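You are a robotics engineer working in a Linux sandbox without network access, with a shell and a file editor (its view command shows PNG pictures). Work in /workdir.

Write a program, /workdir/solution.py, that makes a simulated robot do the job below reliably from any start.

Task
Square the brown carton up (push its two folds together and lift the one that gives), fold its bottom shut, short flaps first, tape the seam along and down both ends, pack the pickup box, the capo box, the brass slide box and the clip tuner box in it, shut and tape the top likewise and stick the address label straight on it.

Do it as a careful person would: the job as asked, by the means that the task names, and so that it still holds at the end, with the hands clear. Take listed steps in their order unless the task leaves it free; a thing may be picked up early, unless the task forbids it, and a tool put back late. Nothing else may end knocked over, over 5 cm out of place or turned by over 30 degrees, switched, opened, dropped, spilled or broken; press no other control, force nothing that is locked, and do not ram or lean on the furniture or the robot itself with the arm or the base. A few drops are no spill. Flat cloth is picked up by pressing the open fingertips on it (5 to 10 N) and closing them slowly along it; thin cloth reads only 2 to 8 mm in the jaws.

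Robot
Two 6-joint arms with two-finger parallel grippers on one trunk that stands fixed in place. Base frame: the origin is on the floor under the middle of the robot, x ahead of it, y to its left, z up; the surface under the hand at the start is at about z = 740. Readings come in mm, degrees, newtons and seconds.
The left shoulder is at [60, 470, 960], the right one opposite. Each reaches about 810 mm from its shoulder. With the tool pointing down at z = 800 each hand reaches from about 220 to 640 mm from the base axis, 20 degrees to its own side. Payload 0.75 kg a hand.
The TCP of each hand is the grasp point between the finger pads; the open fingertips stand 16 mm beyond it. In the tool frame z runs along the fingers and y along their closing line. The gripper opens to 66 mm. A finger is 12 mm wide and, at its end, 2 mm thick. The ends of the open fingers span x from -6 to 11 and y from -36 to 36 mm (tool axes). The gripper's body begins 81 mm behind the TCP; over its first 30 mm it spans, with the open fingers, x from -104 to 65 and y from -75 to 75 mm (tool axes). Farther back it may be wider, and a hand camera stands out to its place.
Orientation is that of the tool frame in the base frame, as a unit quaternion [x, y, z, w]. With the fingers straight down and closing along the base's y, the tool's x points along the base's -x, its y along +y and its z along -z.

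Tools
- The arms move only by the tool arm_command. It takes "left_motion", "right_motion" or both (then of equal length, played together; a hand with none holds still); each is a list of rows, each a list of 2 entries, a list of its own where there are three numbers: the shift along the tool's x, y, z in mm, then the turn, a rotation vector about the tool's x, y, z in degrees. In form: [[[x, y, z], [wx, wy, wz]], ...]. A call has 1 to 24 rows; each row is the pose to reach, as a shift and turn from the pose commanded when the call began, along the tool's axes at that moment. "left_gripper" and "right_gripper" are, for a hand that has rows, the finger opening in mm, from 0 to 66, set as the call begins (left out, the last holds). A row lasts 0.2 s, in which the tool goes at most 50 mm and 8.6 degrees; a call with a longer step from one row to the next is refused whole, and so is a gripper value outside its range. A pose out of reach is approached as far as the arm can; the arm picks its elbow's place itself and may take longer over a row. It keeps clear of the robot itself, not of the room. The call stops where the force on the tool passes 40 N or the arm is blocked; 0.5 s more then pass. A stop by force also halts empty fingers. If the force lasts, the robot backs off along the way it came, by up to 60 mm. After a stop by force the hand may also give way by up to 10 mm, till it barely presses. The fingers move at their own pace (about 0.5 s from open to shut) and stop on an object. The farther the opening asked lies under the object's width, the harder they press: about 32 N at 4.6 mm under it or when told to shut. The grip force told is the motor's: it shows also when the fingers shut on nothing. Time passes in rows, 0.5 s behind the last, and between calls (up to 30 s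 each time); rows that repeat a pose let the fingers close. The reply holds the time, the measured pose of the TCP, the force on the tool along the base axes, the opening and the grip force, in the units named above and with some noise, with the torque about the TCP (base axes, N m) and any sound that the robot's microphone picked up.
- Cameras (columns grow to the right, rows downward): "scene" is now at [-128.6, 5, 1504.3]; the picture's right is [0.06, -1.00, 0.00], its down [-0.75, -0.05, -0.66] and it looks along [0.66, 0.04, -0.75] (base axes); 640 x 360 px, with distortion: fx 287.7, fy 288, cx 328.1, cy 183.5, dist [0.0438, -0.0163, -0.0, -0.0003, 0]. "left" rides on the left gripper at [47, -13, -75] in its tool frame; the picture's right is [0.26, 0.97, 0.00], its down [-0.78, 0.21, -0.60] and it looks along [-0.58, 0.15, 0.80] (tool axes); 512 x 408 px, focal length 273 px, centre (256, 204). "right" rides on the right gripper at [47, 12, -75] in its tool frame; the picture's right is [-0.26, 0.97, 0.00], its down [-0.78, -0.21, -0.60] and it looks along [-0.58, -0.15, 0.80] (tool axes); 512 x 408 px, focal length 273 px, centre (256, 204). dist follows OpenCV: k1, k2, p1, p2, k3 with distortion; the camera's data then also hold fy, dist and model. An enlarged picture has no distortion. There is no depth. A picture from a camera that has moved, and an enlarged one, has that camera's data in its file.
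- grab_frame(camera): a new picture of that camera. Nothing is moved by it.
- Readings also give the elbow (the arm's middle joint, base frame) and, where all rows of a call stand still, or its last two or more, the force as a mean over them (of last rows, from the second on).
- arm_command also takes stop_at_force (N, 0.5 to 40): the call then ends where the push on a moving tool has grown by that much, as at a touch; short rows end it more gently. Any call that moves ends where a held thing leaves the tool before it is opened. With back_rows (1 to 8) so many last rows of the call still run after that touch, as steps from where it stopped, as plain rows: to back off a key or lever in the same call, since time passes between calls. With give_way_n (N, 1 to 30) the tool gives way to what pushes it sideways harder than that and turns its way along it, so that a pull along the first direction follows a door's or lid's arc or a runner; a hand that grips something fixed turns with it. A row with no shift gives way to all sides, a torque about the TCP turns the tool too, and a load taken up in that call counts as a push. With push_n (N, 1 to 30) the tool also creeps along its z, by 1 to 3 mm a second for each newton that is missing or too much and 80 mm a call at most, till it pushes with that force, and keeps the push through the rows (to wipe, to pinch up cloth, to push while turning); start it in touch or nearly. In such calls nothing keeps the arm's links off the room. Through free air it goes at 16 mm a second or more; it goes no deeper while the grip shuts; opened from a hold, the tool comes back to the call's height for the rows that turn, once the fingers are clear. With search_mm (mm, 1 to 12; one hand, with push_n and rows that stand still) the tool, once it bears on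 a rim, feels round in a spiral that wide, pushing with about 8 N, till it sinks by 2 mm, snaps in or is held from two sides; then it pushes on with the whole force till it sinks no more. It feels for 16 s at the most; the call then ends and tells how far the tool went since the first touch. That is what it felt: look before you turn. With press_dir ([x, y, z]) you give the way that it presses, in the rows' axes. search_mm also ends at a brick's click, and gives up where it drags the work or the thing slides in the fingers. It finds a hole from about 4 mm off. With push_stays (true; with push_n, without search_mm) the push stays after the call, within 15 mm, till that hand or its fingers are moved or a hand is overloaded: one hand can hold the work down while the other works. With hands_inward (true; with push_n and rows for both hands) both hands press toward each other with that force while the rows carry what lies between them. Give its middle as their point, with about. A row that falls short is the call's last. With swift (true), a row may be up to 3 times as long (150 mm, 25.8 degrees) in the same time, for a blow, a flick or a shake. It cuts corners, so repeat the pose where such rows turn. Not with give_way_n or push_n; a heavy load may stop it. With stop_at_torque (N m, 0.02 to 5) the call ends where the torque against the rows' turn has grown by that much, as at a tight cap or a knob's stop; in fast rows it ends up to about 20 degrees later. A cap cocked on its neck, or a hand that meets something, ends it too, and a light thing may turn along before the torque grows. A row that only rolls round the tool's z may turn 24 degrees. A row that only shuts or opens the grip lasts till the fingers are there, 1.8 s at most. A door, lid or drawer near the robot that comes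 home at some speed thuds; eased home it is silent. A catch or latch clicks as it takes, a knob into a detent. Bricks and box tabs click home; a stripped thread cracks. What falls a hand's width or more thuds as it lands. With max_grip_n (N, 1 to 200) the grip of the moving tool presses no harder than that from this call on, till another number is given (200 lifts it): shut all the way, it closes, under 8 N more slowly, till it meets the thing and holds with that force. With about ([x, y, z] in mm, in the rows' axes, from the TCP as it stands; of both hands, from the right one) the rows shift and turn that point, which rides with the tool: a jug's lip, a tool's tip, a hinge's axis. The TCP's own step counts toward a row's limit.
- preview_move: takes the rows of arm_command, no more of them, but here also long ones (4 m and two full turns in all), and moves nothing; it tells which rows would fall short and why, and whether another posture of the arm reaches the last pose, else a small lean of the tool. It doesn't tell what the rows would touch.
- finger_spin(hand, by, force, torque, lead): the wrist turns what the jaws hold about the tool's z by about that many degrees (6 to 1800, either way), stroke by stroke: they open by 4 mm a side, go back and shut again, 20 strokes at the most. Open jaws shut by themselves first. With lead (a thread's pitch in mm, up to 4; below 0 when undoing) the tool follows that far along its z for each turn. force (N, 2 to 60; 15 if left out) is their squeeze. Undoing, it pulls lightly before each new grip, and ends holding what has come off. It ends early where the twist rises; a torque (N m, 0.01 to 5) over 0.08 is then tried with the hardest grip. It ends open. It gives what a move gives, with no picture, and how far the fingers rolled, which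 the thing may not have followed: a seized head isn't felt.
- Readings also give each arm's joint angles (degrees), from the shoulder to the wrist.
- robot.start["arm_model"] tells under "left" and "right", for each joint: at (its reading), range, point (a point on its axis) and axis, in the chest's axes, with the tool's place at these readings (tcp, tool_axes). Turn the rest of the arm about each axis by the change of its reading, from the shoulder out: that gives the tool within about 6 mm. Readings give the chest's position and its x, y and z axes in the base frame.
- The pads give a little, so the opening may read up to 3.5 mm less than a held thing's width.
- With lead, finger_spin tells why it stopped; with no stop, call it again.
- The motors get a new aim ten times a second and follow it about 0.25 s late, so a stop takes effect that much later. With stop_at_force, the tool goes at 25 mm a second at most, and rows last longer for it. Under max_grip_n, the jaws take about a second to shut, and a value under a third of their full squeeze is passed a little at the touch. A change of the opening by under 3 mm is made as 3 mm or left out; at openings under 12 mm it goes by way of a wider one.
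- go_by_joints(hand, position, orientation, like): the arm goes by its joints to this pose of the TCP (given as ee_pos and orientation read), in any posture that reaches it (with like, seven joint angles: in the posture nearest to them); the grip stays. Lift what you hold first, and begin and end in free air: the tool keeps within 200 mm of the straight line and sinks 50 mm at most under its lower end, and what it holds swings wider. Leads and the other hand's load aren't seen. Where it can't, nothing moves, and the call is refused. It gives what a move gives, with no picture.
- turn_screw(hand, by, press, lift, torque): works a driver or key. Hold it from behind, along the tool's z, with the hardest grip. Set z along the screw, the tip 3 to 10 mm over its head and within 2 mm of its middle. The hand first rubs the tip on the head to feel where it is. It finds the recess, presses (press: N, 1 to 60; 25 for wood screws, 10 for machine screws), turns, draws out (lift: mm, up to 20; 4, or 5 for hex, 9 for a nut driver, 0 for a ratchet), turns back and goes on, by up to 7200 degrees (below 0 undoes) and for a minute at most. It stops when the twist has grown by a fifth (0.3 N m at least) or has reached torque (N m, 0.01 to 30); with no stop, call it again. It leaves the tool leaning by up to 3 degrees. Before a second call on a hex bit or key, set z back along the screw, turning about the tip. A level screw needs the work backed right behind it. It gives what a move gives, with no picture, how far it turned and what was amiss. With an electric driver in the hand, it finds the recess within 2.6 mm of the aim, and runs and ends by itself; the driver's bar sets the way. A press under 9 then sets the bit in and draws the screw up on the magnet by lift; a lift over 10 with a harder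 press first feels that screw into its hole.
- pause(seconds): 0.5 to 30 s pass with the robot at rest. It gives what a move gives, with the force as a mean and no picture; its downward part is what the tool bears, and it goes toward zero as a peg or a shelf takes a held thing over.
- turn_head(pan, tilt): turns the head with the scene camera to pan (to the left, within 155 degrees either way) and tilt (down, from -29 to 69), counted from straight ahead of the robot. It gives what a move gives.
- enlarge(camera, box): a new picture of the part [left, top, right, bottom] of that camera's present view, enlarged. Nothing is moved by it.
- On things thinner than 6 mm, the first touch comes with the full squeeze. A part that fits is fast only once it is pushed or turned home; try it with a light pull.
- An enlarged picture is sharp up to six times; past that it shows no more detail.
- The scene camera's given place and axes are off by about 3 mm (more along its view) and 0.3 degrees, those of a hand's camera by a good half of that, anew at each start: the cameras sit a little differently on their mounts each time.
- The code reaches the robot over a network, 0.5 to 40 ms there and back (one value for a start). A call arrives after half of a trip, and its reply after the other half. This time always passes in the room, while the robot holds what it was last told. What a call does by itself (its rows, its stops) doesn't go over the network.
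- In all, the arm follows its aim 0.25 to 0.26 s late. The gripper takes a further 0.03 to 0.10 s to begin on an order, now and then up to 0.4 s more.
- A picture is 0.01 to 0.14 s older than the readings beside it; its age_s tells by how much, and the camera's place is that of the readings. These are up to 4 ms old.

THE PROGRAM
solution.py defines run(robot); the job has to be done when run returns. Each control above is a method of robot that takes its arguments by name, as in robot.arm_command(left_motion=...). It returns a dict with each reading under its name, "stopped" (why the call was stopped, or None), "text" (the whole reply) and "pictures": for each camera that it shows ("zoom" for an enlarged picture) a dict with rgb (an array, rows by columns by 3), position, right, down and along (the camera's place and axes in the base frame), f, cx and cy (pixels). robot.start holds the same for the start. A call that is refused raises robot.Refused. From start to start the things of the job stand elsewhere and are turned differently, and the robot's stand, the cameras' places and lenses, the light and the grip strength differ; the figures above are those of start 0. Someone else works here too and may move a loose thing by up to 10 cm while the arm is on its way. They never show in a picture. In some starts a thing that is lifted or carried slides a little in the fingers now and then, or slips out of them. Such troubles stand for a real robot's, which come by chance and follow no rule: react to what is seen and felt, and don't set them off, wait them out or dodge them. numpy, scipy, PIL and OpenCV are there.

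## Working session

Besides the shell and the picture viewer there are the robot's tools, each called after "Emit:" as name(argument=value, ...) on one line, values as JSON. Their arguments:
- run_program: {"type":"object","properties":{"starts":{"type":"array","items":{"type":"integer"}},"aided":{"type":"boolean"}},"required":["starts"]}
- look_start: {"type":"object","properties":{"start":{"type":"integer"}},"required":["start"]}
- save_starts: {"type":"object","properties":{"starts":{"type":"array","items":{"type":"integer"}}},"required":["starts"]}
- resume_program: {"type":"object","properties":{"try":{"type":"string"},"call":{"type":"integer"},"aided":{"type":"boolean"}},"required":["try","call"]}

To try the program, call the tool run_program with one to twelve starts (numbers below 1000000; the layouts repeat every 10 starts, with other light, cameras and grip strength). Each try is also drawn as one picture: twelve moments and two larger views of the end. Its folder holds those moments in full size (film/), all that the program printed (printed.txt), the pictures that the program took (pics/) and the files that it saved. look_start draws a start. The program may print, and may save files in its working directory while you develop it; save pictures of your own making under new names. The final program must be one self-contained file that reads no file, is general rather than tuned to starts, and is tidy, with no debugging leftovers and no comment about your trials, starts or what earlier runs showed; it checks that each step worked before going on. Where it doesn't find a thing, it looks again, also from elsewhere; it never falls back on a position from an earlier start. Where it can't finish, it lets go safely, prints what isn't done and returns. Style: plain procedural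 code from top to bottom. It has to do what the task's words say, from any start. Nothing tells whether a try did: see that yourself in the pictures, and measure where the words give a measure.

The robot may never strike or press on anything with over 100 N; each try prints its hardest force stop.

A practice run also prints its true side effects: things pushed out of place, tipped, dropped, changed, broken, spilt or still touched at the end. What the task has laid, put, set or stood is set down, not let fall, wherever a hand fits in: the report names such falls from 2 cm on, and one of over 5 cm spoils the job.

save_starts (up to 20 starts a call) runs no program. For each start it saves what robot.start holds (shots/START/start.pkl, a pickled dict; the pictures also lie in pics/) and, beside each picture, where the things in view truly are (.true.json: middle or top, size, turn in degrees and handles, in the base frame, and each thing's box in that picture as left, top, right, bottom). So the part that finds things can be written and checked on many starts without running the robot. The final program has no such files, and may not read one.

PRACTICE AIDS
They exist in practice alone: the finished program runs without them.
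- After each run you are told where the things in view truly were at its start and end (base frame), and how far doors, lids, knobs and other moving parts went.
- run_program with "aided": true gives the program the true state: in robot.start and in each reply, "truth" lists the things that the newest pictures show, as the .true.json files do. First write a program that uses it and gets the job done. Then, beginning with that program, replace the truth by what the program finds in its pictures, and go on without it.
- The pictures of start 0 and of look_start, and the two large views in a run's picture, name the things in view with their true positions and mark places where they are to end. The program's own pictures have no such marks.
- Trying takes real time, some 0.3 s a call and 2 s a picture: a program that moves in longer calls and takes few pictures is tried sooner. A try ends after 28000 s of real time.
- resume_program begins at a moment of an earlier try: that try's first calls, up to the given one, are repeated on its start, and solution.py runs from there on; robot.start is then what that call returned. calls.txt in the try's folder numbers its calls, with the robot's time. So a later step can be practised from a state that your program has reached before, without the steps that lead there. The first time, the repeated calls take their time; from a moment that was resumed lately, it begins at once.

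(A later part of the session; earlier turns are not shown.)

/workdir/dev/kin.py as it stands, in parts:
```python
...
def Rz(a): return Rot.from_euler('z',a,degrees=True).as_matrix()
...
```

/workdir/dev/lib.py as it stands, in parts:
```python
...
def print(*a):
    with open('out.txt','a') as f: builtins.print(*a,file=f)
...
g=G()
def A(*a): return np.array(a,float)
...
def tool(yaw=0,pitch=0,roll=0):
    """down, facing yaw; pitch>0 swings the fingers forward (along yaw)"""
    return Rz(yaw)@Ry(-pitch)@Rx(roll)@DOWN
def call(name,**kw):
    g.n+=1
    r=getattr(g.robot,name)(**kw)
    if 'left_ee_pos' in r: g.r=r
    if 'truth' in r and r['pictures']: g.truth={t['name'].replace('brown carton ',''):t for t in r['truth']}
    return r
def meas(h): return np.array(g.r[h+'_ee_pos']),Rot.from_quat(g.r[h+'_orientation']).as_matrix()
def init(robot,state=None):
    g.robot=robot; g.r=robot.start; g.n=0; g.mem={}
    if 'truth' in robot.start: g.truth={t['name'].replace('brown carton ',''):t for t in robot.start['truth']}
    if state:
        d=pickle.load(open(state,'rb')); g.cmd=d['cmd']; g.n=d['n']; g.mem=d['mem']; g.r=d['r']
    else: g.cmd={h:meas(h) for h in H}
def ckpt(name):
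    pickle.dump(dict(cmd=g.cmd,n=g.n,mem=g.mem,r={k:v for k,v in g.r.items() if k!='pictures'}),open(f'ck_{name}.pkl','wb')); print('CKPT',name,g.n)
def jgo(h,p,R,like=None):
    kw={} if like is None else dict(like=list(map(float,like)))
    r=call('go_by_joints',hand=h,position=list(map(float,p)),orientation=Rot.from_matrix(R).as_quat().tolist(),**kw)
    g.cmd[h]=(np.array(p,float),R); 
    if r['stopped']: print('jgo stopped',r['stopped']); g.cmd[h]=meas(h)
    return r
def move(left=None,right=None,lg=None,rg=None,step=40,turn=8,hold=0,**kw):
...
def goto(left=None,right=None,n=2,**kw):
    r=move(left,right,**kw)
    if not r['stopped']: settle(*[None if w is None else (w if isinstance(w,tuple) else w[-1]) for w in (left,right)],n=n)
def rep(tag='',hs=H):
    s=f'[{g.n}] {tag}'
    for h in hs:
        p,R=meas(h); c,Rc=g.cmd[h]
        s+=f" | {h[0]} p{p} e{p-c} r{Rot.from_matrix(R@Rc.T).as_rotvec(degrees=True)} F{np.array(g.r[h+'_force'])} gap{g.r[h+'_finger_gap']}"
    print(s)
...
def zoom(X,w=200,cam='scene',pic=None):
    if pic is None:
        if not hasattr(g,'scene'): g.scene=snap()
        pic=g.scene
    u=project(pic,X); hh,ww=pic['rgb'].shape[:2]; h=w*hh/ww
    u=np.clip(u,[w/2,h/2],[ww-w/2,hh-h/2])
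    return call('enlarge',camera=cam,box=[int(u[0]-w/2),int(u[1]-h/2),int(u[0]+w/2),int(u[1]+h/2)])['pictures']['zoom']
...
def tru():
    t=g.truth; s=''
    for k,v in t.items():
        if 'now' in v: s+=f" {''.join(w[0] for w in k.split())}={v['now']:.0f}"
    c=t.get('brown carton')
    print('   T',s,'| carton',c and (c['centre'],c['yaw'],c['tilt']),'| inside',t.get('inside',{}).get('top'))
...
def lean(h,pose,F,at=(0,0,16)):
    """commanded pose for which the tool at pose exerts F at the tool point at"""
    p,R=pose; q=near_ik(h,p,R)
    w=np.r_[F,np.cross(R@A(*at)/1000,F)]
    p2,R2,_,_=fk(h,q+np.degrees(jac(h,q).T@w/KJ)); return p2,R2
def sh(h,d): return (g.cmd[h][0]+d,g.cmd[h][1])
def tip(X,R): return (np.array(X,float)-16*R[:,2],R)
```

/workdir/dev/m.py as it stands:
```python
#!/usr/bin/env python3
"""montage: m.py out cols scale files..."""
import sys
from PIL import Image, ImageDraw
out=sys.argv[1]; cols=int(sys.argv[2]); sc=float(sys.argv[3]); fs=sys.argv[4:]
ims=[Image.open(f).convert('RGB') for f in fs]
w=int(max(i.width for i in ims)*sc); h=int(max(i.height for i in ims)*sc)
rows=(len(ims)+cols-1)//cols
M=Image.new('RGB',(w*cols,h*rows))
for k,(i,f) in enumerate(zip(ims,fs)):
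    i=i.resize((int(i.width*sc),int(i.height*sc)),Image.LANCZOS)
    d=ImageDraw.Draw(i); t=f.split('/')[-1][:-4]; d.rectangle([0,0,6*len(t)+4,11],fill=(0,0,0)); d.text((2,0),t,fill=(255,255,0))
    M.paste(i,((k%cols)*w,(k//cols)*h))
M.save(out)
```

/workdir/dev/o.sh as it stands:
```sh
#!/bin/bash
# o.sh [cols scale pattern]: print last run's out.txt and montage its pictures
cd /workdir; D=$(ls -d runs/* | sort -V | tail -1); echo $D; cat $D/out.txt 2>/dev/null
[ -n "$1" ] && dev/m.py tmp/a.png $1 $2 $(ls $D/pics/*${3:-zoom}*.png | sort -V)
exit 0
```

Emit:
run_program(starts=[0], aided=true)

```text
start 0: the program crashed; ended at 26 s after 26 calls; force stops 0; side effects: parcel right is still touched; parcel left is still touched; picture: runs/011_start0/film.png
truly, at the start (base frame, mm): brown carton middle [452.0, 88.0, 742.0], turned -81.0 degrees; pickup box middle [623.0, 274.0, 758.0], turned -42.0 degrees; brown carton inside top [408.0, 81.0, 828.0], turned -81.0 degrees; capo box middle [549.0, -303.0, 753.0], turned 36.0 degrees; brass slide box middle [365.0, 306.0, 757.0], turned -17.0 degrees; clip tuner box middle [388.0, -270.0, 755.0], turned 7.0 degrees; address label middle [459.0, 448.0, 815.0], turned -105.0 degrees; brown carton back bottom flap middle [385.0, -94.0, 752.0], turned to 0.0 degrees (shut 90.0, open 0.0); brown carton left bottom flap middle [358.0, 109.0, 749.0], turned to 0.0 degrees (shut 90.0, open 0.0); brown carton front bottom flap middle [359.0, 74.0, 742.0], turned to 0.0 degrees (shut 90.0, open 0.0); brown carton left wall middle [447.0, 123.0, 749.0], turned to 2.0 degrees (shut 90.0, open 0.0); brown carton back wall middle [477.0, -80.0, 752.0], turned to 178.0 degrees (shut 90.0, open 0.0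); label feeder middle [484.0, 441.0, 777.0], turned -105.0 degrees; brown carton left top flap middle [536.0, 136.0, 749.0], turned to 0.0 degrees (shut 90.0, open 0.0); brown carton front top flap middle [545.0, 102.0, 742.0], turned to 0.0 degrees (shut 90.0, open 0.0); brown carton back top flap middle [570.0, -66.0, 752.0], turned to 0.0 degrees (shut 90.0, open 0.0)
truly, at the end (base frame, mm): brown carton middle [450.0, 87.0, 745.0], turned -79.0 degrees; pickup box middle [623.0, 274.0, 758.0], turned -42.0 degrees; brown carton inside top [406.0, 80.0, 832.0], turned -79.0 degrees; capo box middle [549.0, -303.0, 753.0], turned 36.0 degrees; brass slide box middle [364.0, 305.0, 757.0], turned -17.0 degrees; clip tuner box middle [388.0, -270.0, 755.0], turned 7.0 degrees; address label middle [459.0, 448.0, 815.0], turned -105.0 degrees; brown carton left wall middle [433.0, 179.0, 826.0], turned to 69.4 degrees (shut 90.0, open 0.0); brown carton right wall middle [478.0, -61.0, 829.0], turned to 69.4 degrees (shut 90.0, open 0.0); brown carton left top flap middle [521.0, 195.0, 826.0], turned to 0.0 degrees (shut 90.0, open 0.0); brown carton back wall middle [460.0, 31.0, 909.0], turned to 110.6 degrees (shut 90.0, open 0.0); brown carton left bottom flap middle [344.0, 162.0, 825.0], turned to 0.0 degrees (shut 90.0, open 0.0); brown carton right bottom flap middle [389.0, -77.0, 829.0], turned to -0.0 degrees (shut 90.0, open 0.0); brown carton right top flap middle [566.0, -44.0, 830.0], turned to -0.0 degrees (shut 90.0, open 0.0); brown carton front top flap middle [543.0, 104.0, 746.0], turned to 0.0 degrees (shut 90.0, open 0.0); brown carton back bottom flap middle [368.0, 14.0, 909.0], turned to 0.0 degrees (shut 90.0, open 0.0)
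truly, parts that move: brown carton back bottom flap turns from 90 (shut) to 0 (open) degrees: 0 at the start, 0 to 0 on the way, 0 at the end; brown carton left bottom flap turns from 90 (shut) to 0 (open) degrees: 0 at the start, 0 to 0 on the way, 0 at the end; brown carton front bottom flap turns from 90 (shut) to 0 (open) degrees: 0 at the start, 0 to 0.2 on the way, 0.2 at the end; brown carton left wall turns from 90 (shut) to 0 (open) degrees: 2 at the start, 2 to 69.4 on the way, 69.4 at the end; brown carton back wall turns from 90 (shut) to 0 (open) degrees: 178 at the start, 110.6 to 178 on the way, 110.6 at the end; brown carton left top flap turns from 90 (shut) to 0 (open) degrees: 0 at the start, 0 to 0 on the way, 0 at the end; brown carton front top flap turns from 90 (shut) to 0 (open) degrees: 0 at the start, 0 to 0 on the way, 0 at the end; brown carton back top flap turns from 90 (shut) to 0 (open) degrees: 0 at the start, 0 to 0 on the way, 0 at the end
Traceback (most recent call last):
  File "solution.py", line 26, in run
    r=move(lean('left',tip(L-2*u,RL),F*u-up*3),lean('right',arc(th),-F*u),step=10,hold=2); rep(th); look()
                                               ~~~~^^^^^^^^^^^^^^^^^^^^^^
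  File "/workdir/dev/lib.py", line 125, in lean
    p2,R2,_,_=fk(h,q+np.degrees(jac(h,q).T@w/KJ)); return p2,R2
                                ~~~^^^^^
  File "/workdir/dev/lib.py", line 112, in jac
    p,R,_,_=fk(h,q); J=np.zeros((6,6))
            ~~^^^^^
  File "/workdir/dev/kin.py", line 11, in fk
    if len(q)==7: q=q[[0,1,3,4,5,6]]
       ~~~^^^
TypeError: len() of unsized object
```

```bash
cd /workdir; dev/o.sh 4 0.55 | cut -c1-210
```

```text
runs/011_start0
[9] down | l p[428.2 230.4 751.3] e[ 2.6 -1.6  3.7] r[-0.3 -0.3  0.2] F[-5.1  2.8  5.1] gap0.0 | r p[ 496.7 -215.   757.9] e[-1.2  0.9  3.8] r[ 0.3  0.2 -0.2] F[-6.5 -3.6  6. ] gap40.0
[10] 6 | l p[426.7 213.  752.7] e[1.7 5.7 0.3] r[0.2 0.3 0.4] F[-7.2  5.   3.4] gap0.0 | r p[ 498. -212.  758.] e[  9.4 -22.4   0.7] r[-0.5  0.6 -1.9] F[ -3.5 -11.3   8.5] gap40.6
[11] 8 | l p[430.  213.8 752.8] e[ 5.8 10.6 -1.7] r[ 0.7 -0.2  1.2] F[-3.3  7.6  1.7] gap0.0 | r p[ 496.1 -211.4  759.3] e[  8.1 -29.8 -13.9] r[-1.4  1.8 -2.9] F[-0.3 -9.7 -3.1] gap40.0
   T  lw=2 ltf=0 bw=178 rbf=-0 lbf=0 ftf=0 bbf=0 btf=0 fbf=0 | carton ([447.0, 87.0, 742.0], -81.0, 0) | inside [403.0, 80.0, 829.0]
[13] 10 | l p[429.7 213.9 752.8] e[ 6.9 14.5 -2.7] r[ 0.7 -0.1  1.3] F[-3.8  7.9  0.1] gap0.0 | r p[ 495.8 -210.9  761.9] e[ 11.2 -35.6 -17. ] r[-1.7  1.9 -3.5] F[  1.5 -10.2  -4.3] gap40.0
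   T  lw=2 ltf=0 bw=178 rbf=-0 lbf=0 ftf=0 bbf=0 btf=0 fbf=0 | carton ([446.0, 87.0, 743.0], -80.0, 1) | inside [402.0, 80.0, 830.0]
[15] 12 | l p[430.1 214.2 752.6] e[ 8.8 18.5 -3.9] r[1.  0.  1.9] F[-2.8 11.8  1. ] gap0.0 | r p[ 498.  -209.8  769.1] e[ 16.9 -40.7 -15.4] r[-1.8  1.5 -4.3] F[ 7.2 -9.6 -4.6] gap40.0
   T  lw=6 ltf=0 bw=174 rbf=-0 lbf=0 ftf=0 bbf=0 btf=0 fbf=0 | carton ([446.0, 87.0, 742.0], -80.0, 0) | inside [402.0, 79.0, 828.0]
[17] 15 | l p[430.  213.8 752.8] e[11.  23.6 -5.3] r[1.1 0.2 2.5] F[-3.8 14.   2.5] gap0.0 | r p[ 497.  -209.4  774. ] e[ 21.3 -49.6 -16.5] r[-2.4  1.7 -5. ] F[  4.1 -13.8  -3.1] gap40.0
   T  lw=7 ltf=0 bw=173 rbf=-0 lbf=0 ftf=0 bbf=0 btf=0 fbf=0 | carton ([445.0, 87.0, 742.0], -80.0, 0) | inside [402.0, 79.0, 828.0]
[19] 20 | l p[432.7 214.1 754.1] e[ 8.7 10.2  0.1] r[ 0.7 -0.3  1. ] F[0.  5.5 2.6] gap0.0 | r p[ 495.5 -204.7  802.7] e[ 11.5 -32.6 -15.9] r[-1.3  1.6 -3.2] F[ 0.1 -9.9 -4. ] gap40.0
   T  lw=14 ltf=0 bw=166 rbf=-0 lbf=0 ftf=0 bbf=0 btf=0 fbf=0 | carton ([448.0, 87.0, 745.0], -80.0, 1) | inside [403.0, 81.0, 831.0]
[21] 35 | l p[432.6 216.8 752.7] e[5.8 5.  1.1] r[ 0.3 -0.4  0.8] F[-1.9  5.1  3.2] gap0.0 | r p[ 498.8 -193.4  842.6] e[ 11.9 -28.9 -14. ] r[-1.2  1.4 -2.9] F[ 0.9 -9.4 -2.8] gap40.0
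   T  lw=14 ltf=0 bw=166 rbf=-0 lbf=0 ftf=0 bbf=0 btf=0 fbf=0 | carton ([449.0, 90.0, 756.0], -80.0, 7) | inside [404.0, 93.0, 842.0]
[23] 50 | l p[433.2 218.9 751.8] e[5.8 4.8 1.1] r[ 0.2 -0.2  0.7] F[-1.1  3.1  2.4] gap0.0 | r p[ 491.2 -152.7  883.5] e[  7.9 -14.6  -5.5] r[-0.5  0.8 -1.2] F[-5.9 -7.8 -2.1] gap40.0
   T  lw=46 ltf=0 bw=134 rbf=-0 lbf=0 ftf=0 bbf=0 btf=0 fbf=0 | carton ([450.0, 91.0, 744.0], -80.0, 1) | inside [406.0, 85.0, 831.0]
[25] 70 | l p[430.9 215.9 751.9] e[ 2.9 -0.7  2.3] r[ 0.2 -0.2 -0.1] F[-0.1  0.5  1.3] gap0.0 | r p[ 482.9 -100.3  919.9] e[ 6.3 -9.4  1.7] r[-0.1  0.5 -0.9] F[-10.4 -11.3  -2.1] gap40.0
   T  lw=69 rw=69 ltf=0 bw=111 lbf=0 rbf=-0 rtf=-0 ftf=0 bbf=0 | carton ([450.0, 87.0, 745.0], -79.0, 1) | inside [406.0, 80.0, 832.0]
```

View /workdir/tmp/a.png

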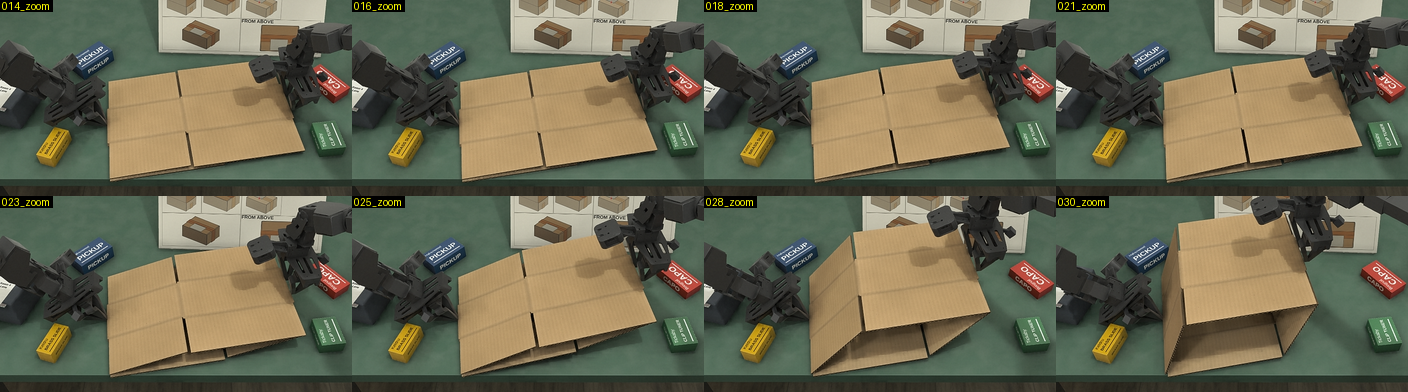

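```bash
cd /workdir; python3 - <<'EOF'
s=open('dev/lib.py').read()
s=s.replace("""    if state:
        d=pickle""","""    if isinstance(state,tuple):
        with open(f'/workdir/runs/{state[0]}/log.pkl','rb') as f:
            while 1:
                try: n,cmd,r=pickle.load(f)
                except EOFError: break
                if n<=state[1]: g.cmd=cmd; g.r=r
        g.n=state[1]
    elif state:
        d=pickle""")
open('dev/lib.py','w').write(s)
EOF
cat > solution.py <<'EOF'
import sys; sys.path.insert(0,'/workdir/dev')
from lib import *
def ori(kind,yaw,pitch,s):
    return tool(yaw,pitch)@Rz({'x-':0,'y':s*90}[kind])
def look(): zoom(A(450,50,820),240); tru()
def run(robot):
    init(robot,('011_start0',26))
    yaw=-80; u=A(np.cos(np.radians(yaw)),np.sin(np.radians(yaw)),0); up=A(0,0,1)
    B=A(450,87,740)+120*u
    def arc(th,pitch,r=165,o=8):
        t=np.radians(th); return tip(B+r*(u*np.cos(t)+up*np.sin(t))+o*(u*np.sin(t)-up*np.cos(t)),tool(yaw+180,pitch))
    move(right=[arc(70,25),arc(80,35),arc(90,40)],step=10,hold=2); rep(90); look()
    move(right=[arc(70,35),arc(50,25),arc(30,20,190)],step=10,hold=2); look()
    call('pause',seconds=10); look()
    move(right=[arc(30,25,150),arc(50,25,150),arc(70,35,155),arc(90,45,155),arc(100,45,155)],step=10,hold=2); rep(100); look()
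    call('pause',seconds=10); look()
    ckpt('100')
    move(right=[arc(70,35),arc(50,25),arc(30,20,190)],step=10,hold=2); look()
    call('pause',seconds=10); look()
EOF
```

```text
(no output)
```

Emit:
resume_program(try="011_start0", call=26, aided=true)

```text
start 0: the program ran to its end; ended at 77 s after 16 calls; force stops 0; side effects: parcel is still touched; parcel slide is still touched; picture: runs/012_start0/film.png
truly, at the start (base frame, mm): brown carton middle [452.0, 88.0, 742.0], turned -81.0 degrees; pickup box middle [623.0, 274.0, 758.0], turned -42.0 degrees; brown carton inside top [408.0, 81.0, 828.0], turned -81.0 degrees; capo box middle [549.0, -303.0, 753.0], turned 36.0 degrees; brass slide box middle [365.0, 306.0, 757.0], turned -17.0 degrees; clip tuner box middle [388.0, -270.0, 755.0], turned 7.0 degrees; address label middle [459.0, 448.0, 815.0], turned -105.0 degrees; brown carton back bottom flap middle [385.0, -94.0, 752.0], turned to 0.0 degrees (shut 90.0, open 0.0); brown carton left bottom flap middle [358.0, 109.0, 749.0], turned to 0.0 degrees (shut 90.0, open 0.0); brown carton front bottom flap middle [359.0, 74.0, 742.0], turned to 0.0 degrees (shut 90.0, open 0.0); brown carton left wall middle [447.0, 123.0, 749.0], turned to 2.0 degrees (shut 90.0, open 0.0); brown carton back wall middle [477.0, -80.0, 752.0], turned to 178.0 degrees (shut 90.0, open 0.0); label feeder middle [484.0, 441.0, 777.0], turned -105.0 degrees; brown carton left top flap middle [536.0, 136.0, 749.0], turned to 0.0 degrees (shut 90.0, open 0.0); brown carton front top flap middle [545.0, 102.0, 742.0], turned to 0.0 degrees (shut 90.0, open 0.0); brown carton back top flap middle [570.0, -66.0, 752.0], turned to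 0.0 degrees (shut 90.0, open 0.0)
truly, at the end (base frame, mm): brown carton middle [449.0, 87.0, 742.0], turned -80.0 degrees; pickup box middle [623.0, 274.0, 758.0], turned -42.0 degrees; brown carton inside top [405.0, 79.0, 828.0], turned -80.0 degrees; capo box middle [549.0, -303.0, 753.0], turned 36.0 degrees; brass slide box middle [364.0, 305.0, 757.0], turned -17.0 degrees; clip tuner box middle [388.0, -270.0, 755.0], turned 7.0 degrees; address label middle [459.0, 448.0, 815.0], turned -105.0 degrees; brown carton left wall middle [442.0, 126.0, 771.0], turned to 17.2 degrees (shut 90.0, open 0.0); brown carton right wall middle [485.0, -112.0, 767.0], turned to 17.2 degrees (shut 90.0, open 0.0); brown carton left top flap middle [530.0, 142.0, 771.0], turned to 0.0 degrees (shut 90.0, open 0.0); brown carton back wall middle [478.0, -73.0, 796.0], turned to 162.8 degrees (shut 90.0, open 0.0); brown carton right bottom flap middle [397.0, -128.0, 767.0], turned to -0.0 degrees (shut 90.0, open 0.0); brown carton left bottom flap middle [353.0, 110.0, 771.0], turned to 0.0 degrees (shut 90.0, open 0.0); brown carton right top flap middle [574.0, -95.0, 767.0], turned to -0.0 degrees (shut 90.0, open 0.0); brown carton front top flap middle [541.0, 104.0, 742.0], turned to 0.7 degrees (shut 90.0, open 0.0); brown carton back bottom flap middle [386.0, -90.0, 796.0], turned to 0.0 degrees (shut 90.0, open 0.0)
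truly, parts that move: brown carton back bottom flap turns from 90 (shut) to 0 (open) degrees: 0 at the start, 0 to 0 on the way, 0 at the end; brown carton left bottom flap turns from 90 (shut) to 0 (open) degrees: 0 at the start, 0 to 0 on the way, 0 at the end; brown carton front bottom flap turns from 90 (shut) to 0 (open) degrees: 0 at the start, 0 to 0.6 on the way, 0.6 at the end; brown carton left wall turns from 90 (shut) to 0 (open) degrees: 2 at the start, 2 to 69.4 on the way, 17.2 at the end; brown carton back wall turns from 90 (shut) to 0 (open) degrees: 178 at the start, 110.6 to 178 on the way, 162.8 at the end; brown carton left top flap turns from 90 (shut) to 0 (open) degrees: 0 at the start, 0 to 0 on the way, 0 at the end; brown carton front top flap turns from 90 (shut) to 0 (open) degrees: 0 at the start, 0 to 0.8 on the way, 0.7 at the end; brown carton back top flap turns from 90 (shut) to 0 (open) degrees: 0 at the start, 0 to 0 on the way, 0 at the end
```

```bash
cd /workdir; dev/o.sh 4 0.55 | cut -c1-210
```

```text
runs/012_start0
[27] 90 | l p[430.8 216.2 751.9] e[ 2.8 -0.4  2.3] r[ 0.1 -0.1  0. ] F[-0.9  1.3  2.2] gap0.0 | r p[476.9 -55.7 916.2] e[ 2.9 -6.5 -1.1] r[-0.2  0.7 -0.7] F[-9.2 -8.   0.6] gap40.0
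   T  rw=51 lw=51 rbf=-0 bw=129 ltf=0 lbf=0 bbf=0 btf=0 ftf=1 | carton ([448.0, 94.0, 787.0], -80.0, 22) | inside [396.0, 117.0, 867.0]
   T  lw=17 ltf=0 bw=163 rbf=-0 lbf=0 ftf=1 bbf=0 btf=0 fbf=1 | carton ([449.0, 87.0, 742.0], -80.0, 0) | inside [405.0, 79.0, 828.0]
   T  lw=17 ltf=0 bw=163 lbf=0 rbf=-0 ftf=1 bbf=0 btf=0 fbf=1 | carton ([449.0, 87.0, 742.0], -80.0, 0) | inside [405.0, 79.0, 828.0]
[35] 100 | l p[430.2 215.1 751.9] e[ 2.2 -1.5  2.3] r[-0.1  0.1 -0. ] F[-0.1  0.9  1.1] gap0.0 | r p[468.7 -25.1 905.4] e[-0.8 -1.5  0.1] r[0.1 0.6 0.1] F[-10.6  -7.8   0.4] gap40.0
   T  lw=17 bw=163 ltf=0 lbf=0 bbf=0 btf=0 ftf=1 fbf=1 rbf=-0 | carton ([449.0, 87.0, 742.0], -80.0, 0) | inside [405.0, 79.0, 828.0]
   T  lw=17 bw=163 ltf=0 lbf=0 bbf=0 btf=0 ftf=1 fbf=1 rbf=-0 | carton ([449.0, 87.0, 742.0], -80.0, 0) | inside [405.0, 79.0, 828.0]
CKPT 100 38
   T  lw=17 ltf=0 bw=163 rbf=-0 lbf=0 ftf=1 bbf=0 btf=0 fbf=1 | carton ([449.0, 87.0, 742.0], -80.0, 0) | inside [405.0, 79.0, 828.0]
   T  lw=17 ltf=0 bw=163 rbf=-0 lbf=0 ftf=1 bbf=0 btf=0 fbf=1 | carton ([449.0, 87.0, 742.0], -80.0, 0) | inside [405.0, 79.0, 828.0]
```

View /workdir/tmp/a.png

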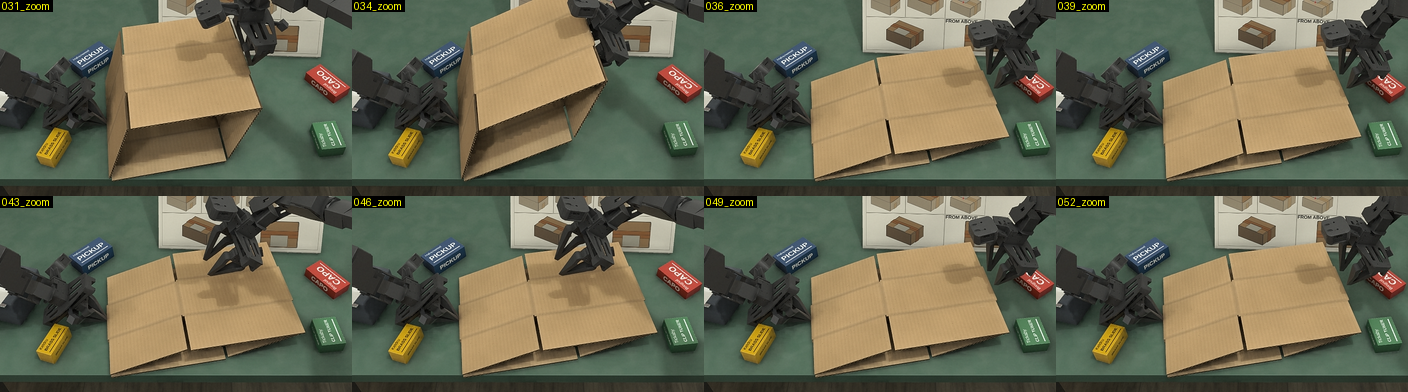

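```bash
cd /workdir; cat > solution.py <<'EOF'
import sys; sys.path.insert(0,'/workdir/dev')
from lib import *
def ori(kind,yaw,pitch,s):
    return tool(yaw,pitch)@Rz({'x-':0,'y':s*90}[kind])
def look(): zoom(A(450,50,820),240); tru()
def run(robot):
    init(robot,('012_start0',42))
    yaw=-80; u=A(np.cos(np.radians(yaw)),np.sin(np.radians(yaw)),0); up=A(0,0,1)
    B=A(449,87,743)+120*u
    def arc(th,pitch,deep):
        t=np.radians(th); R=ori('y',yaw+180,pitch,-1)
        return tip(B+170*(u*np.cos(t)+up*np.sin(t))+deep*R[:,2],R)
    move(right=sh('right',up*40+u*20))
    p,R=arc(17,52,-40)
    jgo('right',p+up*40,R); move(rg=30)
    goto(right=arc(17,52,-15)); goto(right=arc(17,52,14)); rep('fork'); look()
    for th,pt in ((30,52),(50,52),(70,50),(90,45)):
        move(right=lean('right',arc(th,pt,14),-3*u-up*2*th/90),step=10,hold=1); rep(th,['right']); look()
    ckpt('90')
    move(right=[arc(90,45,0),arc(80,45,-10),arc(70,45,-30),arc(50,45,-60)],step=10,hold=2); look()
    call('pause',seconds=5); look()
EOF
```

```text
(no output)
```

Emit:
resume_program(try="012_start0", call=42, aided=true)

```text
start 0: the program ran to its end; ended at 104 s after 23 calls; force stops 0; side effects: parcel right is still touched; picture: runs/013_start0/film.png
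truly, at the start (base frame, mm): brown carton middle [452.0, 88.0, 742.0], turned -81.0 degrees; pickup box middle [623.0, 274.0, 758.0], turned -42.0 degrees; brown carton inside top [408.0, 81.0, 828.0], turned -81.0 degrees; capo box middle [549.0, -303.0, 753.0], turned 36.0 degrees; brass slide box middle [365.0, 306.0, 757.0], turned -17.0 degrees; clip tuner box middle [388.0, -270.0, 755.0], turned 7.0 degrees; address label middle [459.0, 448.0, 815.0], turned -105.0 degrees; brown carton back bottom flap middle [385.0, -94.0, 752.0], turned to 0.0 degrees (shut 90.0, open 0.0); brown carton left bottom flap middle [358.0, 109.0, 749.0], turned to 0.0 degrees (shut 90.0, open 0.0); brown carton front bottom flap middle [359.0, 74.0, 742.0], turned to 0.0 degrees (shut 90.0, open 0.0); brown carton left wall middle [447.0, 123.0, 749.0], turned to 2.0 degrees (shut 90.0, open 0.0); brown carton back wall middle [477.0, -80.0, 752.0], turned to 178.0 degrees (shut 90.0, open 0.0); label feeder middle [484.0, 441.0, 777.0], turned -105.0 degrees; brown carton left top flap middle [536.0, 136.0, 749.0], turned to 0.0 degrees (shut 90.0, open 0.0); brown carton front top flap middle [545.0, 102.0, 742.0], turned to 0.0 degrees (shut 90.0, open 0.0); brown carton back top flap middle [570.0, -66.0, 752.0], turned to 0.0 degrees (shut 90.0, open 0.0)
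truly, at the end (base frame, mm): brown carton middle [454.0, 92.0, 767.0], turned -80.0 degrees; pickup box middle [623.0, 274.0, 758.0], turned -42.0 degrees; brown carton inside top [407.0, 102.0, 851.0], turned -80.0 degrees; capo box middle [549.0, -303.0, 753.0], turned 36.0 degrees; brass slide box middle [364.0, 305.0, 757.0], turned -17.0 degrees; clip tuner box middle [388.0, -270.0, 755.0], turned 7.0 degrees; address label middle [459.0, 448.0, 815.0], turned -105.0 degrees; brown carton right wall middle [487.0, -90.0, 844.0], turned to 25.5 degrees (shut 90.0, open 0.0); brown carton left wall middle [445.0, 143.0, 797.0], turned to 25.5 degrees (shut 90.0, open 0.0); brown carton back wall middle [478.0, -40.0, 874.0], turned to 154.5 degrees (shut 90.0, open 0.0); brown carton right bottom flap middle [398.0, -106.0, 844.0], turned to -0.0 degrees (shut 90.0, open 0.0); brown carton left top flap middle [534.0, 159.0, 797.0], turned to 0.0 degrees (shut 90.0, open 0.0); brown carton back bottom flap middle [385.0, -56.0, 874.0], turned to 0.0 degrees (shut 90.0, open 0.0); brown carton left bottom flap middle [357.0, 127.0, 797.0], turned to 0.0 degrees (shut 90.0, open 0.0); brown carton back top flap middle [570.0, -23.0, 874.0], turned to 0.0 degrees (shut 90.0, open 0.0); brown carton front top flap middle [546.0, 109.0, 767.0], turned to 0.7 degrees (shut 90.0, open 0.0)
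truly, parts that move: brown carton back bottom flap turns from 90 (shut) to 0 (open) degrees: 0 at the start, 0 to 0 on the way, 0 at the end; brown carton left bottom flap turns from 90 (shut) to 0 (open) degrees: 0 at the start, 0 to 0 on the way, 0 at the end; brown carton front bottom flap turns from 90 (shut) to 0 (open) degrees: 0 at the start, 0 to 0.6 on the way, 0.6 at the end; brown carton left wall turns from 90 (shut) to 0 (open) degrees: 2 at the start, 2 to 69.4 on the way, 25.5 at the end; brown carton back wall turns from 90 (shut) to 0 (open) degrees: 178 at the start, 110.6 to 178 on the way, 154.5 at the end; brown carton left top flap turns from 90 (shut) to 0 (open) degrees: 0 at the start, 0 to 0 on the way, 0 at the end; brown carton front top flap turns from 90 (shut) to 0 (open) degrees: 0 at the start, 0 to 0.8 on the way, 0.7 at the end; brown carton back top flap turns from 90 (shut) to 0 (open) degrees: 0 at the start, 0 to 0 on the way, 0 at the end
```

```bash
cd /workdir; dev/o.sh 4 0.55 | cut -c1-210
```

```text
runs/013_start0
[51] fork | l p[430.1 214.9 751.8] e[ 2.1 -1.7  2.2] r[-0.1  0.1 -0. ] F[0.3 1.7 0.8] gap0.0 | r p[ 499.  -192.7  793.3] e[-6.8 -5.  -9.8] r[-0.4  1.3 -0.2] F[-7.9 -2.7  2.3] gap30.1
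   T  rw=11 lw=11 bw=169 rbf=-0 ltf=0 rtf=-0 lbf=0 bbf=0 btf=0 | carton ([449.0, 87.0, 742.0], -80.0, 0) | inside [405.0, 79.0, 828.0]
[54] 30 | r p[ 489.  -177.1  811.3] e[ -1.1  -7.6 -17.9] r[-0.6  1.3 -0.5] F[ 8.9  0.5 -4.8] gap30.1
   T  rw=19 lw=19 rbf=-0 bw=161 ltf=0 rtf=-0 bbf=0 lbf=0 btf=0 | carton ([448.0, 87.0, 742.0], -80.0, 0) | inside [404.0, 79.0, 828.0]
[56] 50 | r p[ 485.8 -146.4  857.2] e[  3.1 -13.9 -16.4] r[-0.9  1.9 -1.3] F[-1.6 -7.2  1. ] gap32.5
   T  rw=30 lw=30 bw=150 rbf=-0 ltf=0 bbf=0 rtf=-0 lbf=0 btf=0 | carton ([451.0, 92.0, 748.0], -80.0, 3) | inside [407.0, 89.0, 835.0]
[58] 70 | r p[ 498.  -122.9  886.4] e[ 25.1 -40.5 -15.9] r[-1.3  1.1 -4.4] F[ -1.5 -14.8   1.5] gap33.5
   T  rw=35 lw=35 bw=145 rbf=-0 ltf=0 bbf=0 rtf=-0 lbf=0 btf=0 | carton ([460.0, 101.0, 755.0], -78.0, 6) | inside [414.0, 101.0, 841.0]
  NOTE right hand out of reach, approached as far as the arm can : row 4 (row 4: joint 6 at its end (1 is at the shoulder); short by 11.0 mm and 1.0 degrees)
[60] 90 | r p[ 507.1 -107.5  901.5] e[ 45.5 -82.2 -10. ] r[ 2.2 -0.5 -5.4] F[ -4.6 -22.2   8.4] gap34.1
   T  rw=37 lw=37 bw=143 rbf=-0 ltf=0 bbf=0 rtf=-0 lbf=0 btf=0 | carton ([467.0, 108.0, 759.0], -77.0, 8) | inside [421.0, 110.0, 845.0]
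CKPT 90 61
  STOP stopped in row 12 (right hand): the held thing left the tool; the commanded pose is now the measured one
   T  rw=26 lw=26 bw=154 rbf=-0 ltf=0 rtf=-0 bbf=0 lbf=0 btf=0 | carton ([454.0, 92.0, 767.0], -80.0, 12) | inside [407.0, 102.0, 852.0]
   T  rw=26 lw=26 bw=154 rbf=-0 ltf=0 rtf=-0 bbf=0 lbf=0 btf=0 | carton ([454.0, 92.0, 767.0], -80.0, 12) | inside [407.0, 102.0, 851.0]
```

View /workdir/tmp/a.png

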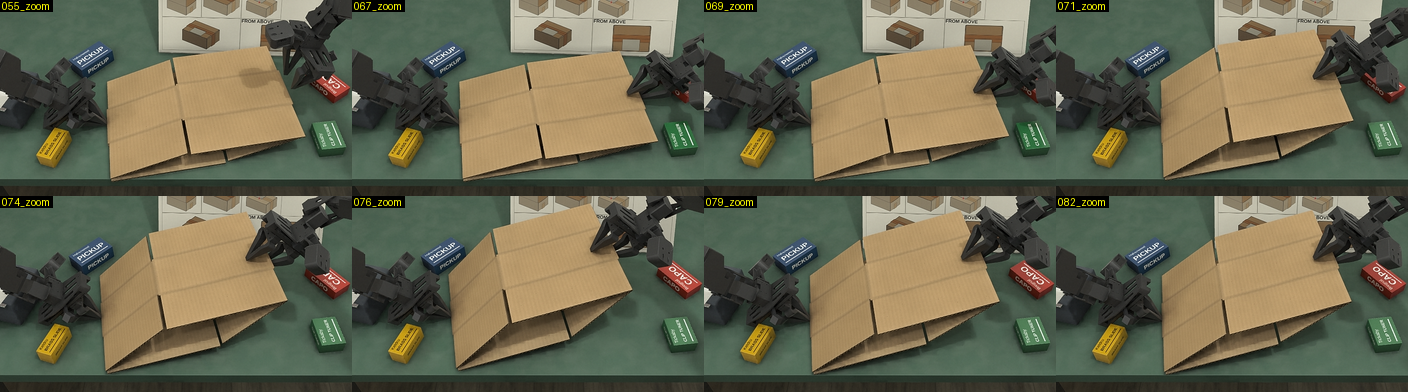

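```bash
cd /workdir; cat > solution.py <<'EOF'
import sys; sys.path.insert(0,'/workdir/dev')
from lib import *
def ori(kind,yaw,pitch,s):
    return tool(yaw,pitch)@Rz({'x-':0,'y':s*90}[kind])
def look(): zoom(A(450,20,820),240); tru()
def run(robot):
    init(robot,('011_start0',26))
    yaw=-80; u=A(np.cos(np.radians(yaw)),np.sin(np.radians(yaw)),0); up=A(0,0,1); v=np.cross(up,u)
    L=A(450,87,740)-120*u
    pr,RR=meas('right'); C0=L+u*(240+170*np.cos(np.radians(69.4)))+up*(5+170*np.sin(np.radians(69.4))); off=pr-C0; print(off)
    def right(L,th,F): 
        t=np.radians(th); return lean('right',(L+u*(240+170*np.cos(t))+up*(3+170*np.sin(t))+off,RR),F)
    for s,th in ((30,75),(60,82),(90,88),(110,93)):
        Lk=L+u*s-v*s*0.2
        move(lean('left',tip(Lk-2*u+up*1.5,ori('y',yaw,46,-1)),2*u-up*1),right(Lk,th,-2*u-up*3),step=8,hold=1); rep(th); look()
    ckpt('93')
    move(left=[sh('left',-u*60+up*20),sh('left',-u*130+up*100)],step=15); look()
    for th in (105,120,135):
        move(right=right(Lk,th,-1*u-up*4),step=8,hold=1); rep(th,['right']); look()
    ckpt('135')
    move(right=sh('right',u*20+up*25),step=8); look()
    move(right=sh('right',u*60+up*50),step=8); look()
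    call('pause',seconds=5); look()
EOF
```

```text
(no output)
```

Emit:
resume_program(try="011_start0", call=26, aided=true)

```text
start 0: the program ran to its end; ended at 51 s after 23 calls; force stops 0; side effects: none; picture: runs/014_start0/film.png
truly, at the start (base frame, mm): brown carton middle [452.0, 88.0, 742.0], turned -81.0 degrees; pickup box middle [623.0, 274.0, 758.0], turned -42.0 degrees; brown carton inside top [408.0, 81.0, 828.0], turned -81.0 degrees; capo box middle [549.0, -303.0, 753.0], turned 36.0 degrees; brass slide box middle [365.0, 306.0, 757.0], turned -17.0 degrees; clip tuner box middle [388.0, -270.0, 755.0], turned 7.0 degrees; address label middle [459.0, 448.0, 815.0], turned -105.0 degrees; brown carton back bottom flap middle [385.0, -94.0, 752.0], turned to 0.0 degrees (shut 90.0, open 0.0); brown carton left bottom flap middle [358.0, 109.0, 749.0], turned to 0.0 degrees (shut 90.0, open 0.0); brown carton front bottom flap middle [359.0, 74.0, 742.0], turned to 0.0 degrees (shut 90.0, open 0.0); brown carton left wall middle [447.0, 123.0, 749.0], turned to 2.0 degrees (shut 90.0, open 0.0); brown carton back wall middle [477.0, -80.0, 752.0], turned to 178.0 degrees (shut 90.0, open 0.0); label feeder middle [484.0, 441.0, 777.0], turned -105.0 degrees; brown carton left top flap middle [536.0, 136.0, 749.0], turned to 0.0 degrees (shut 90.0, open 0.0); brown carton front top flap middle [545.0, 102.0, 742.0], turned to 0.0 degrees (shut 90.0, open 0.0); brown carton back top flap middle [570.0, -66.0, 752.0], turned to 0.0 degrees (shut 90.0, open 0.0)
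truly, at the end (base frame, mm): brown carton middle [424.0, 70.0, 742.0], turned -78.0 degrees; pickup box middle [623.0, 274.0, 758.0], turned -42.0 degrees; brown carton inside top [381.0, 61.0, 828.0], turned -78.0 degrees; capo box middle [549.0, -303.0, 753.0], turned 36.0 degrees; brass slide box middle [353.0, 288.0, 757.0], turned -40.0 degrees; clip tuner box middle [388.0, -270.0, 755.0], turned 7.0 degrees; address label middle [459.0, 448.0, 815.0], turned -105.0 degrees; brown carton back wall middle [453.0, -67.0, 841.0], turned to 145.9 degrees (shut 90.0, open 0.0); brown carton left wall middle [414.0, 120.0, 793.0], turned to 34.1 degrees (shut 90.0, open 0.0); brown carton back bottom flap middle [362.0, -87.0, 841.0], turned to 0.0 degrees (shut 90.0, open 0.0); brown carton back top flap middle [545.0, -48.0, 841.0], turned to 0.0 degrees (shut 90.0, open 0.0); brown carton left top flap middle [502.0, 139.0, 793.0], turned to 0.0 degrees (shut 90.0, open 0.0); brown carton left bottom flap middle [326.0, 101.0, 793.0], turned to 0.0 degrees (shut 90.0, open 0.0); brown carton right bottom flap middle [376.0, -136.0, 790.0], turned to -0.0 degrees (shut 90.0, open 0.0); brown carton front bottom flap middle [332.0, 51.0, 742.0], turned to 0.4 degrees (shut 90.0, open 0.0); label feeder middle [484.0, 441.0, 777.0], turned -105.0 degrees
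truly, parts that move: brown carton back bottom flap turns from 90 (shut) to 0 (open) degrees: 0 at the start, 0 to 0 on the way, 0 at the end; brown carton left bottom flap turns from 90 (shut) to 0 (open) degrees: 0 at the start, 0 to 0 on the way, 0 at the end; brown carton front bottom flap turns from 90 (shut) to 0 (open) degrees: 0 at the start, 0 to 0.4 on the way, 0.4 at the end; brown carton left wall turns from 90 (shut) to 0 (open) degrees: 2 at the start, 2 to 95.1 on the way, 34.1 at the end; brown carton back wall turns from 90 (shut) to 0 (open) degrees: 178 at the start, 84.9 to 178 on the way, 145.9 at the end; brown carton left top flap turns from 90 (shut) to 0 (open) degrees: 0 at the start, 0 to 0 on the way, 0 at the end; brown carton front top flap turns from 90 (shut) to 0 (open) degrees: 0 at the start, 0 to 0.1 on the way, 0.1 at the end; brown carton back top flap turns from 90 (shut) to 0 (open) degrees: 0 at the start, 0 to 0 on the way, 0 at the end
```

```bash
cd /workdir; dev/o.sh 4 0.55 | cut -c1-210
```

```text
runs/014_start0
[  1.7 -10.2  15.8]
[27] 75 | l p[432.5 192.6 754.5] e[8.4 7.8 1.9] r[ 0.4 -0.3  1.4] F[1.8 4.5 1.7] gap0.0 | r p[ 481.1 -114.1  917.6] e[ 6.9 -4.2 -1.1] r[-0.3  0.  -1.1] F[5.5 1.3 3.2] gap40.3
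   T  lw=75 rw=75 ltf=0 bw=105 lbf=0 rbf=-0 rtf=-0 ftf=0 bbf=0 btf=0 | carton ([452.0, 63.0, 744.0], -80.0, 1) | inside None
[30] 82 | l p[424.8 160.3 751.9] e[ 1.6  6.  -0.7] r[ 0.6 -0.1  0.4] F[-5.   6.3  3. ] gap0.0 | r p[ 475.3 -124.1  921.3] e[ 5.2 -3.6 -1.7] r[-0.1  0.2 -0.8] F[11.   5.4  5. ] gap40.0
   T  lw=82 rw=82 ltf=0 bw=98 lbf=0 rbf=-0 rtf=-0 ftf=0 bbf=0 btf=0 | carton ([446.0, 31.0, 743.0], -79.0, 1) | inside None
[32] 88 | l p[424.8 130.6 751.5] e[ 2.5  6.9 -1.1] r[ 0.6 -0.1  0.2] F[-5.   6.   2.4] gap0.0 | r p[ 470.  -135.1  920.4] e[ 3.5 -1.4 -4.3] r[-0.2  0.6 -0.5] F[11.2  6.9  2.1] gap40.0
   T  lw=90 rw=90 ltf=0 rbf=-0 lbf=0 bw=90 rtf=-0 ftf=0 bbf=0 btf=0 | carton ([446.0, 1.0, 743.0], -79.0, 1) | inside None
[34] 93 | l p[424.6 110.5 752. ] e[ 2.9  7.1 -0.6] r[0.6 0.  0.4] F[-5.5  5.7  1.7] gap0.0 | r p[ 466.1 -140.1  920.4] e[ 2.5 -0.5 -4.2] r[-0.2  0.6 -0.4] F[10.7  6.9  2.8] gap40.0
   T  lw=95 rw=95 ltf=0 rbf=-0 lbf=0 rtf=-0 bw=85 ftf=0 bbf=0 btf=0 | carton ([445.0, -20.0, 744.0], -79.0, 1) | inside None
CKPT 93 35
   T  rw=94 rbf=-0 lw=94 rtf=-0 bw=86 ltf=0 bbf=0 btf=0 lbf=0 fbf=0 | carton ([443.0, -19.0, 742.0], -78.0, 0) | inside None
[38] 105 | r p[ 459.  -111.6  916.3] e[-0.1 -3.2 -0.8] r[ 0.4  0.6 -0. ] F[-10.6  -8.4  -2. ] gap40.0
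   T  bw=146 bbf=0 rw=34 lw=34 btf=0 ltf=0 rbf=-0 rtf=-0 lbf=0 | carton ([424.0, 70.0, 742.0], -78.0, 0) | inside [381.0, 61.0, 828.0]
[40] 120 | r p[450.8 -69.5 900.6] e[-0.9 -1.2  0.9] r[ 0.5  0.5 -0. ] F[-10.8 -10.7  -0.4] gap40.0
   T  bw=146 bbf=0 btf=0 rw=34 lw=34 ltf=0 rbf=-0 rtf=-0 lbf=0 | carton ([424.0, 70.0, 742.0], -78.0, 0) | inside [381.0, 61.0, 828.0]
[42] 135 | r p[445.7 -36.7 872.9] e[ 0.4 -2.8  0.6] r[ 0.5  0.6 -0. ] F[-11.2 -13.   -0.7] gap40.0
   T  bw=146 bbf=0 btf=0 rw=34 lw=34 ltf=0 rbf=-0 rtf=-0 lbf=0 | carton ([424.0, 70.0, 742.0], -78.0, 0) | inside [381.0, 61.0, 828.0]
CKPT 135 43
   T  bw=146 bbf=0 btf=0 rw=34 lw=34 ltf=0 rbf=-0 rtf=-0 lbf=0 | carton ([424.0, 70.0, 742.0], -78.0, 0) | inside [381.0, 61.0, 828.0]
   T  bw=146 lw=34 bbf=0 btf=0 ltf=0 rw=34 lbf=0 rbf=-0 rtf=-0 | carton ([424.0, 70.0, 742.0], -78.0, 0) | inside [381.0, 61.0, 828.0]
   T  bw=146 lw=34 bbf=0 btf=0 ltf=0 rw=34 lbf=0 rbf=-0 rtf=-0 | carton ([424.0, 70.0, 742.0], -78.0, 0) | inside [381.0, 61.0, 828.0]
```

View /workdir/tmp/a.png

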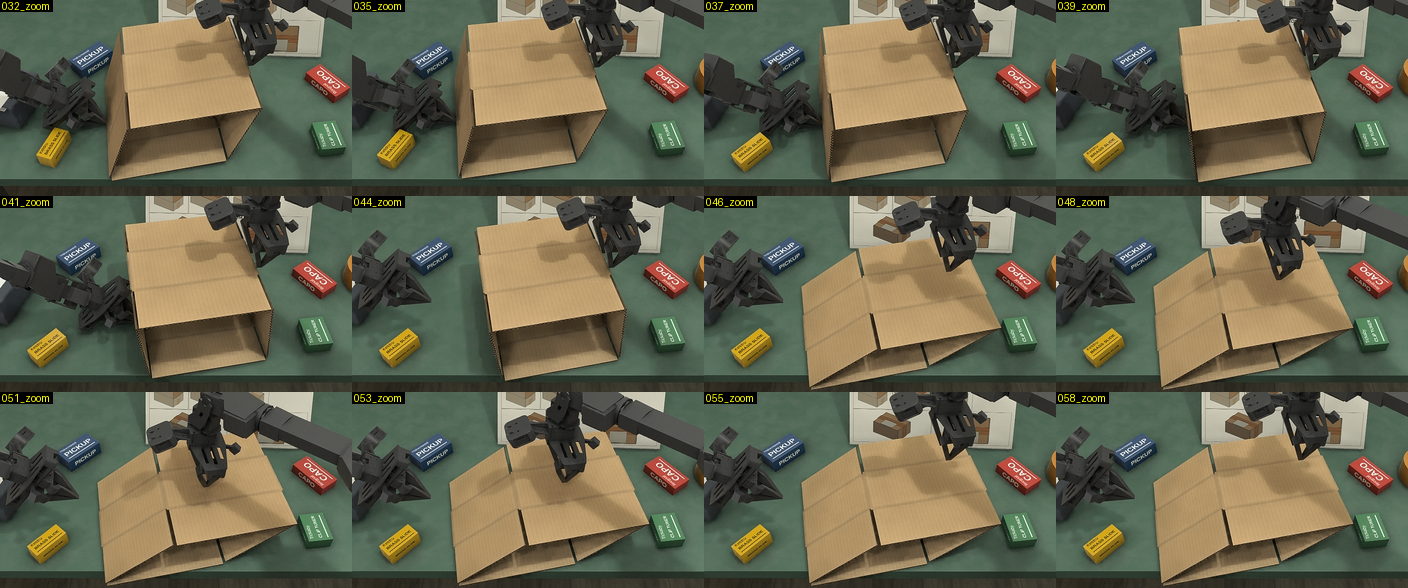

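```bash
cd /workdir; cat > solution.py <<'EOF'
import sys; sys.path.insert(0,'/workdir/dev')
from lib import *
def look(): zoom(A(450,20,820),240); tru()
def run(robot):
    init(robot,'/workdir/runs/014_start0/ck_93.pkl')
    yaw=-78; u=A(np.cos(np.radians(yaw)),np.sin(np.radians(yaw)),0); up=A(0,0,1); v=np.cross(up,u)
    move(left=[sh('left',-u*60+up*20),sh('left',-u*100+up*100),sh('left',-u*100+up*200)],step=20); look()
    L=A(443,-19,743)-120*u
    RL=tool(yaw,25)
    def top(th,dz=0):
        t=np.radians(th); return tip(L+u*(40+170*np.cos(t))+up*(3+170*np.sin(t)+dz),RL)
    move(left=(sh('left',up*0)[0],RL),lg=60)
    goto(left=top(94,30)); move(left=lean('left',top(94),-6*up),step=8,hold=1); rep('on'); look()
    move(right=[sh('right',u*30),sh('right',u*120+up*50)],step=20); look()
    ckpt('held')
    def sweep(a,b):
        move(left=[lean('left',top(t),-6*up) for t in np.linspace(a,b,int(abs(b-a)/5)+1)[1:]],step=15,hold=1); rep(b,['left']); look()
    def release(th):
        move(left=[top(th,20),top(th,40),(top(th)[0]*[1,1,0]+[0,0,980],RL)],step=5); print('released from',th); look()
    sweep(94,120); ckpt('120'); sweep(120,140); ckpt('140'); release(140)
    call('pause',seconds=10); look()
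EOF
```

```text
(no output)
```

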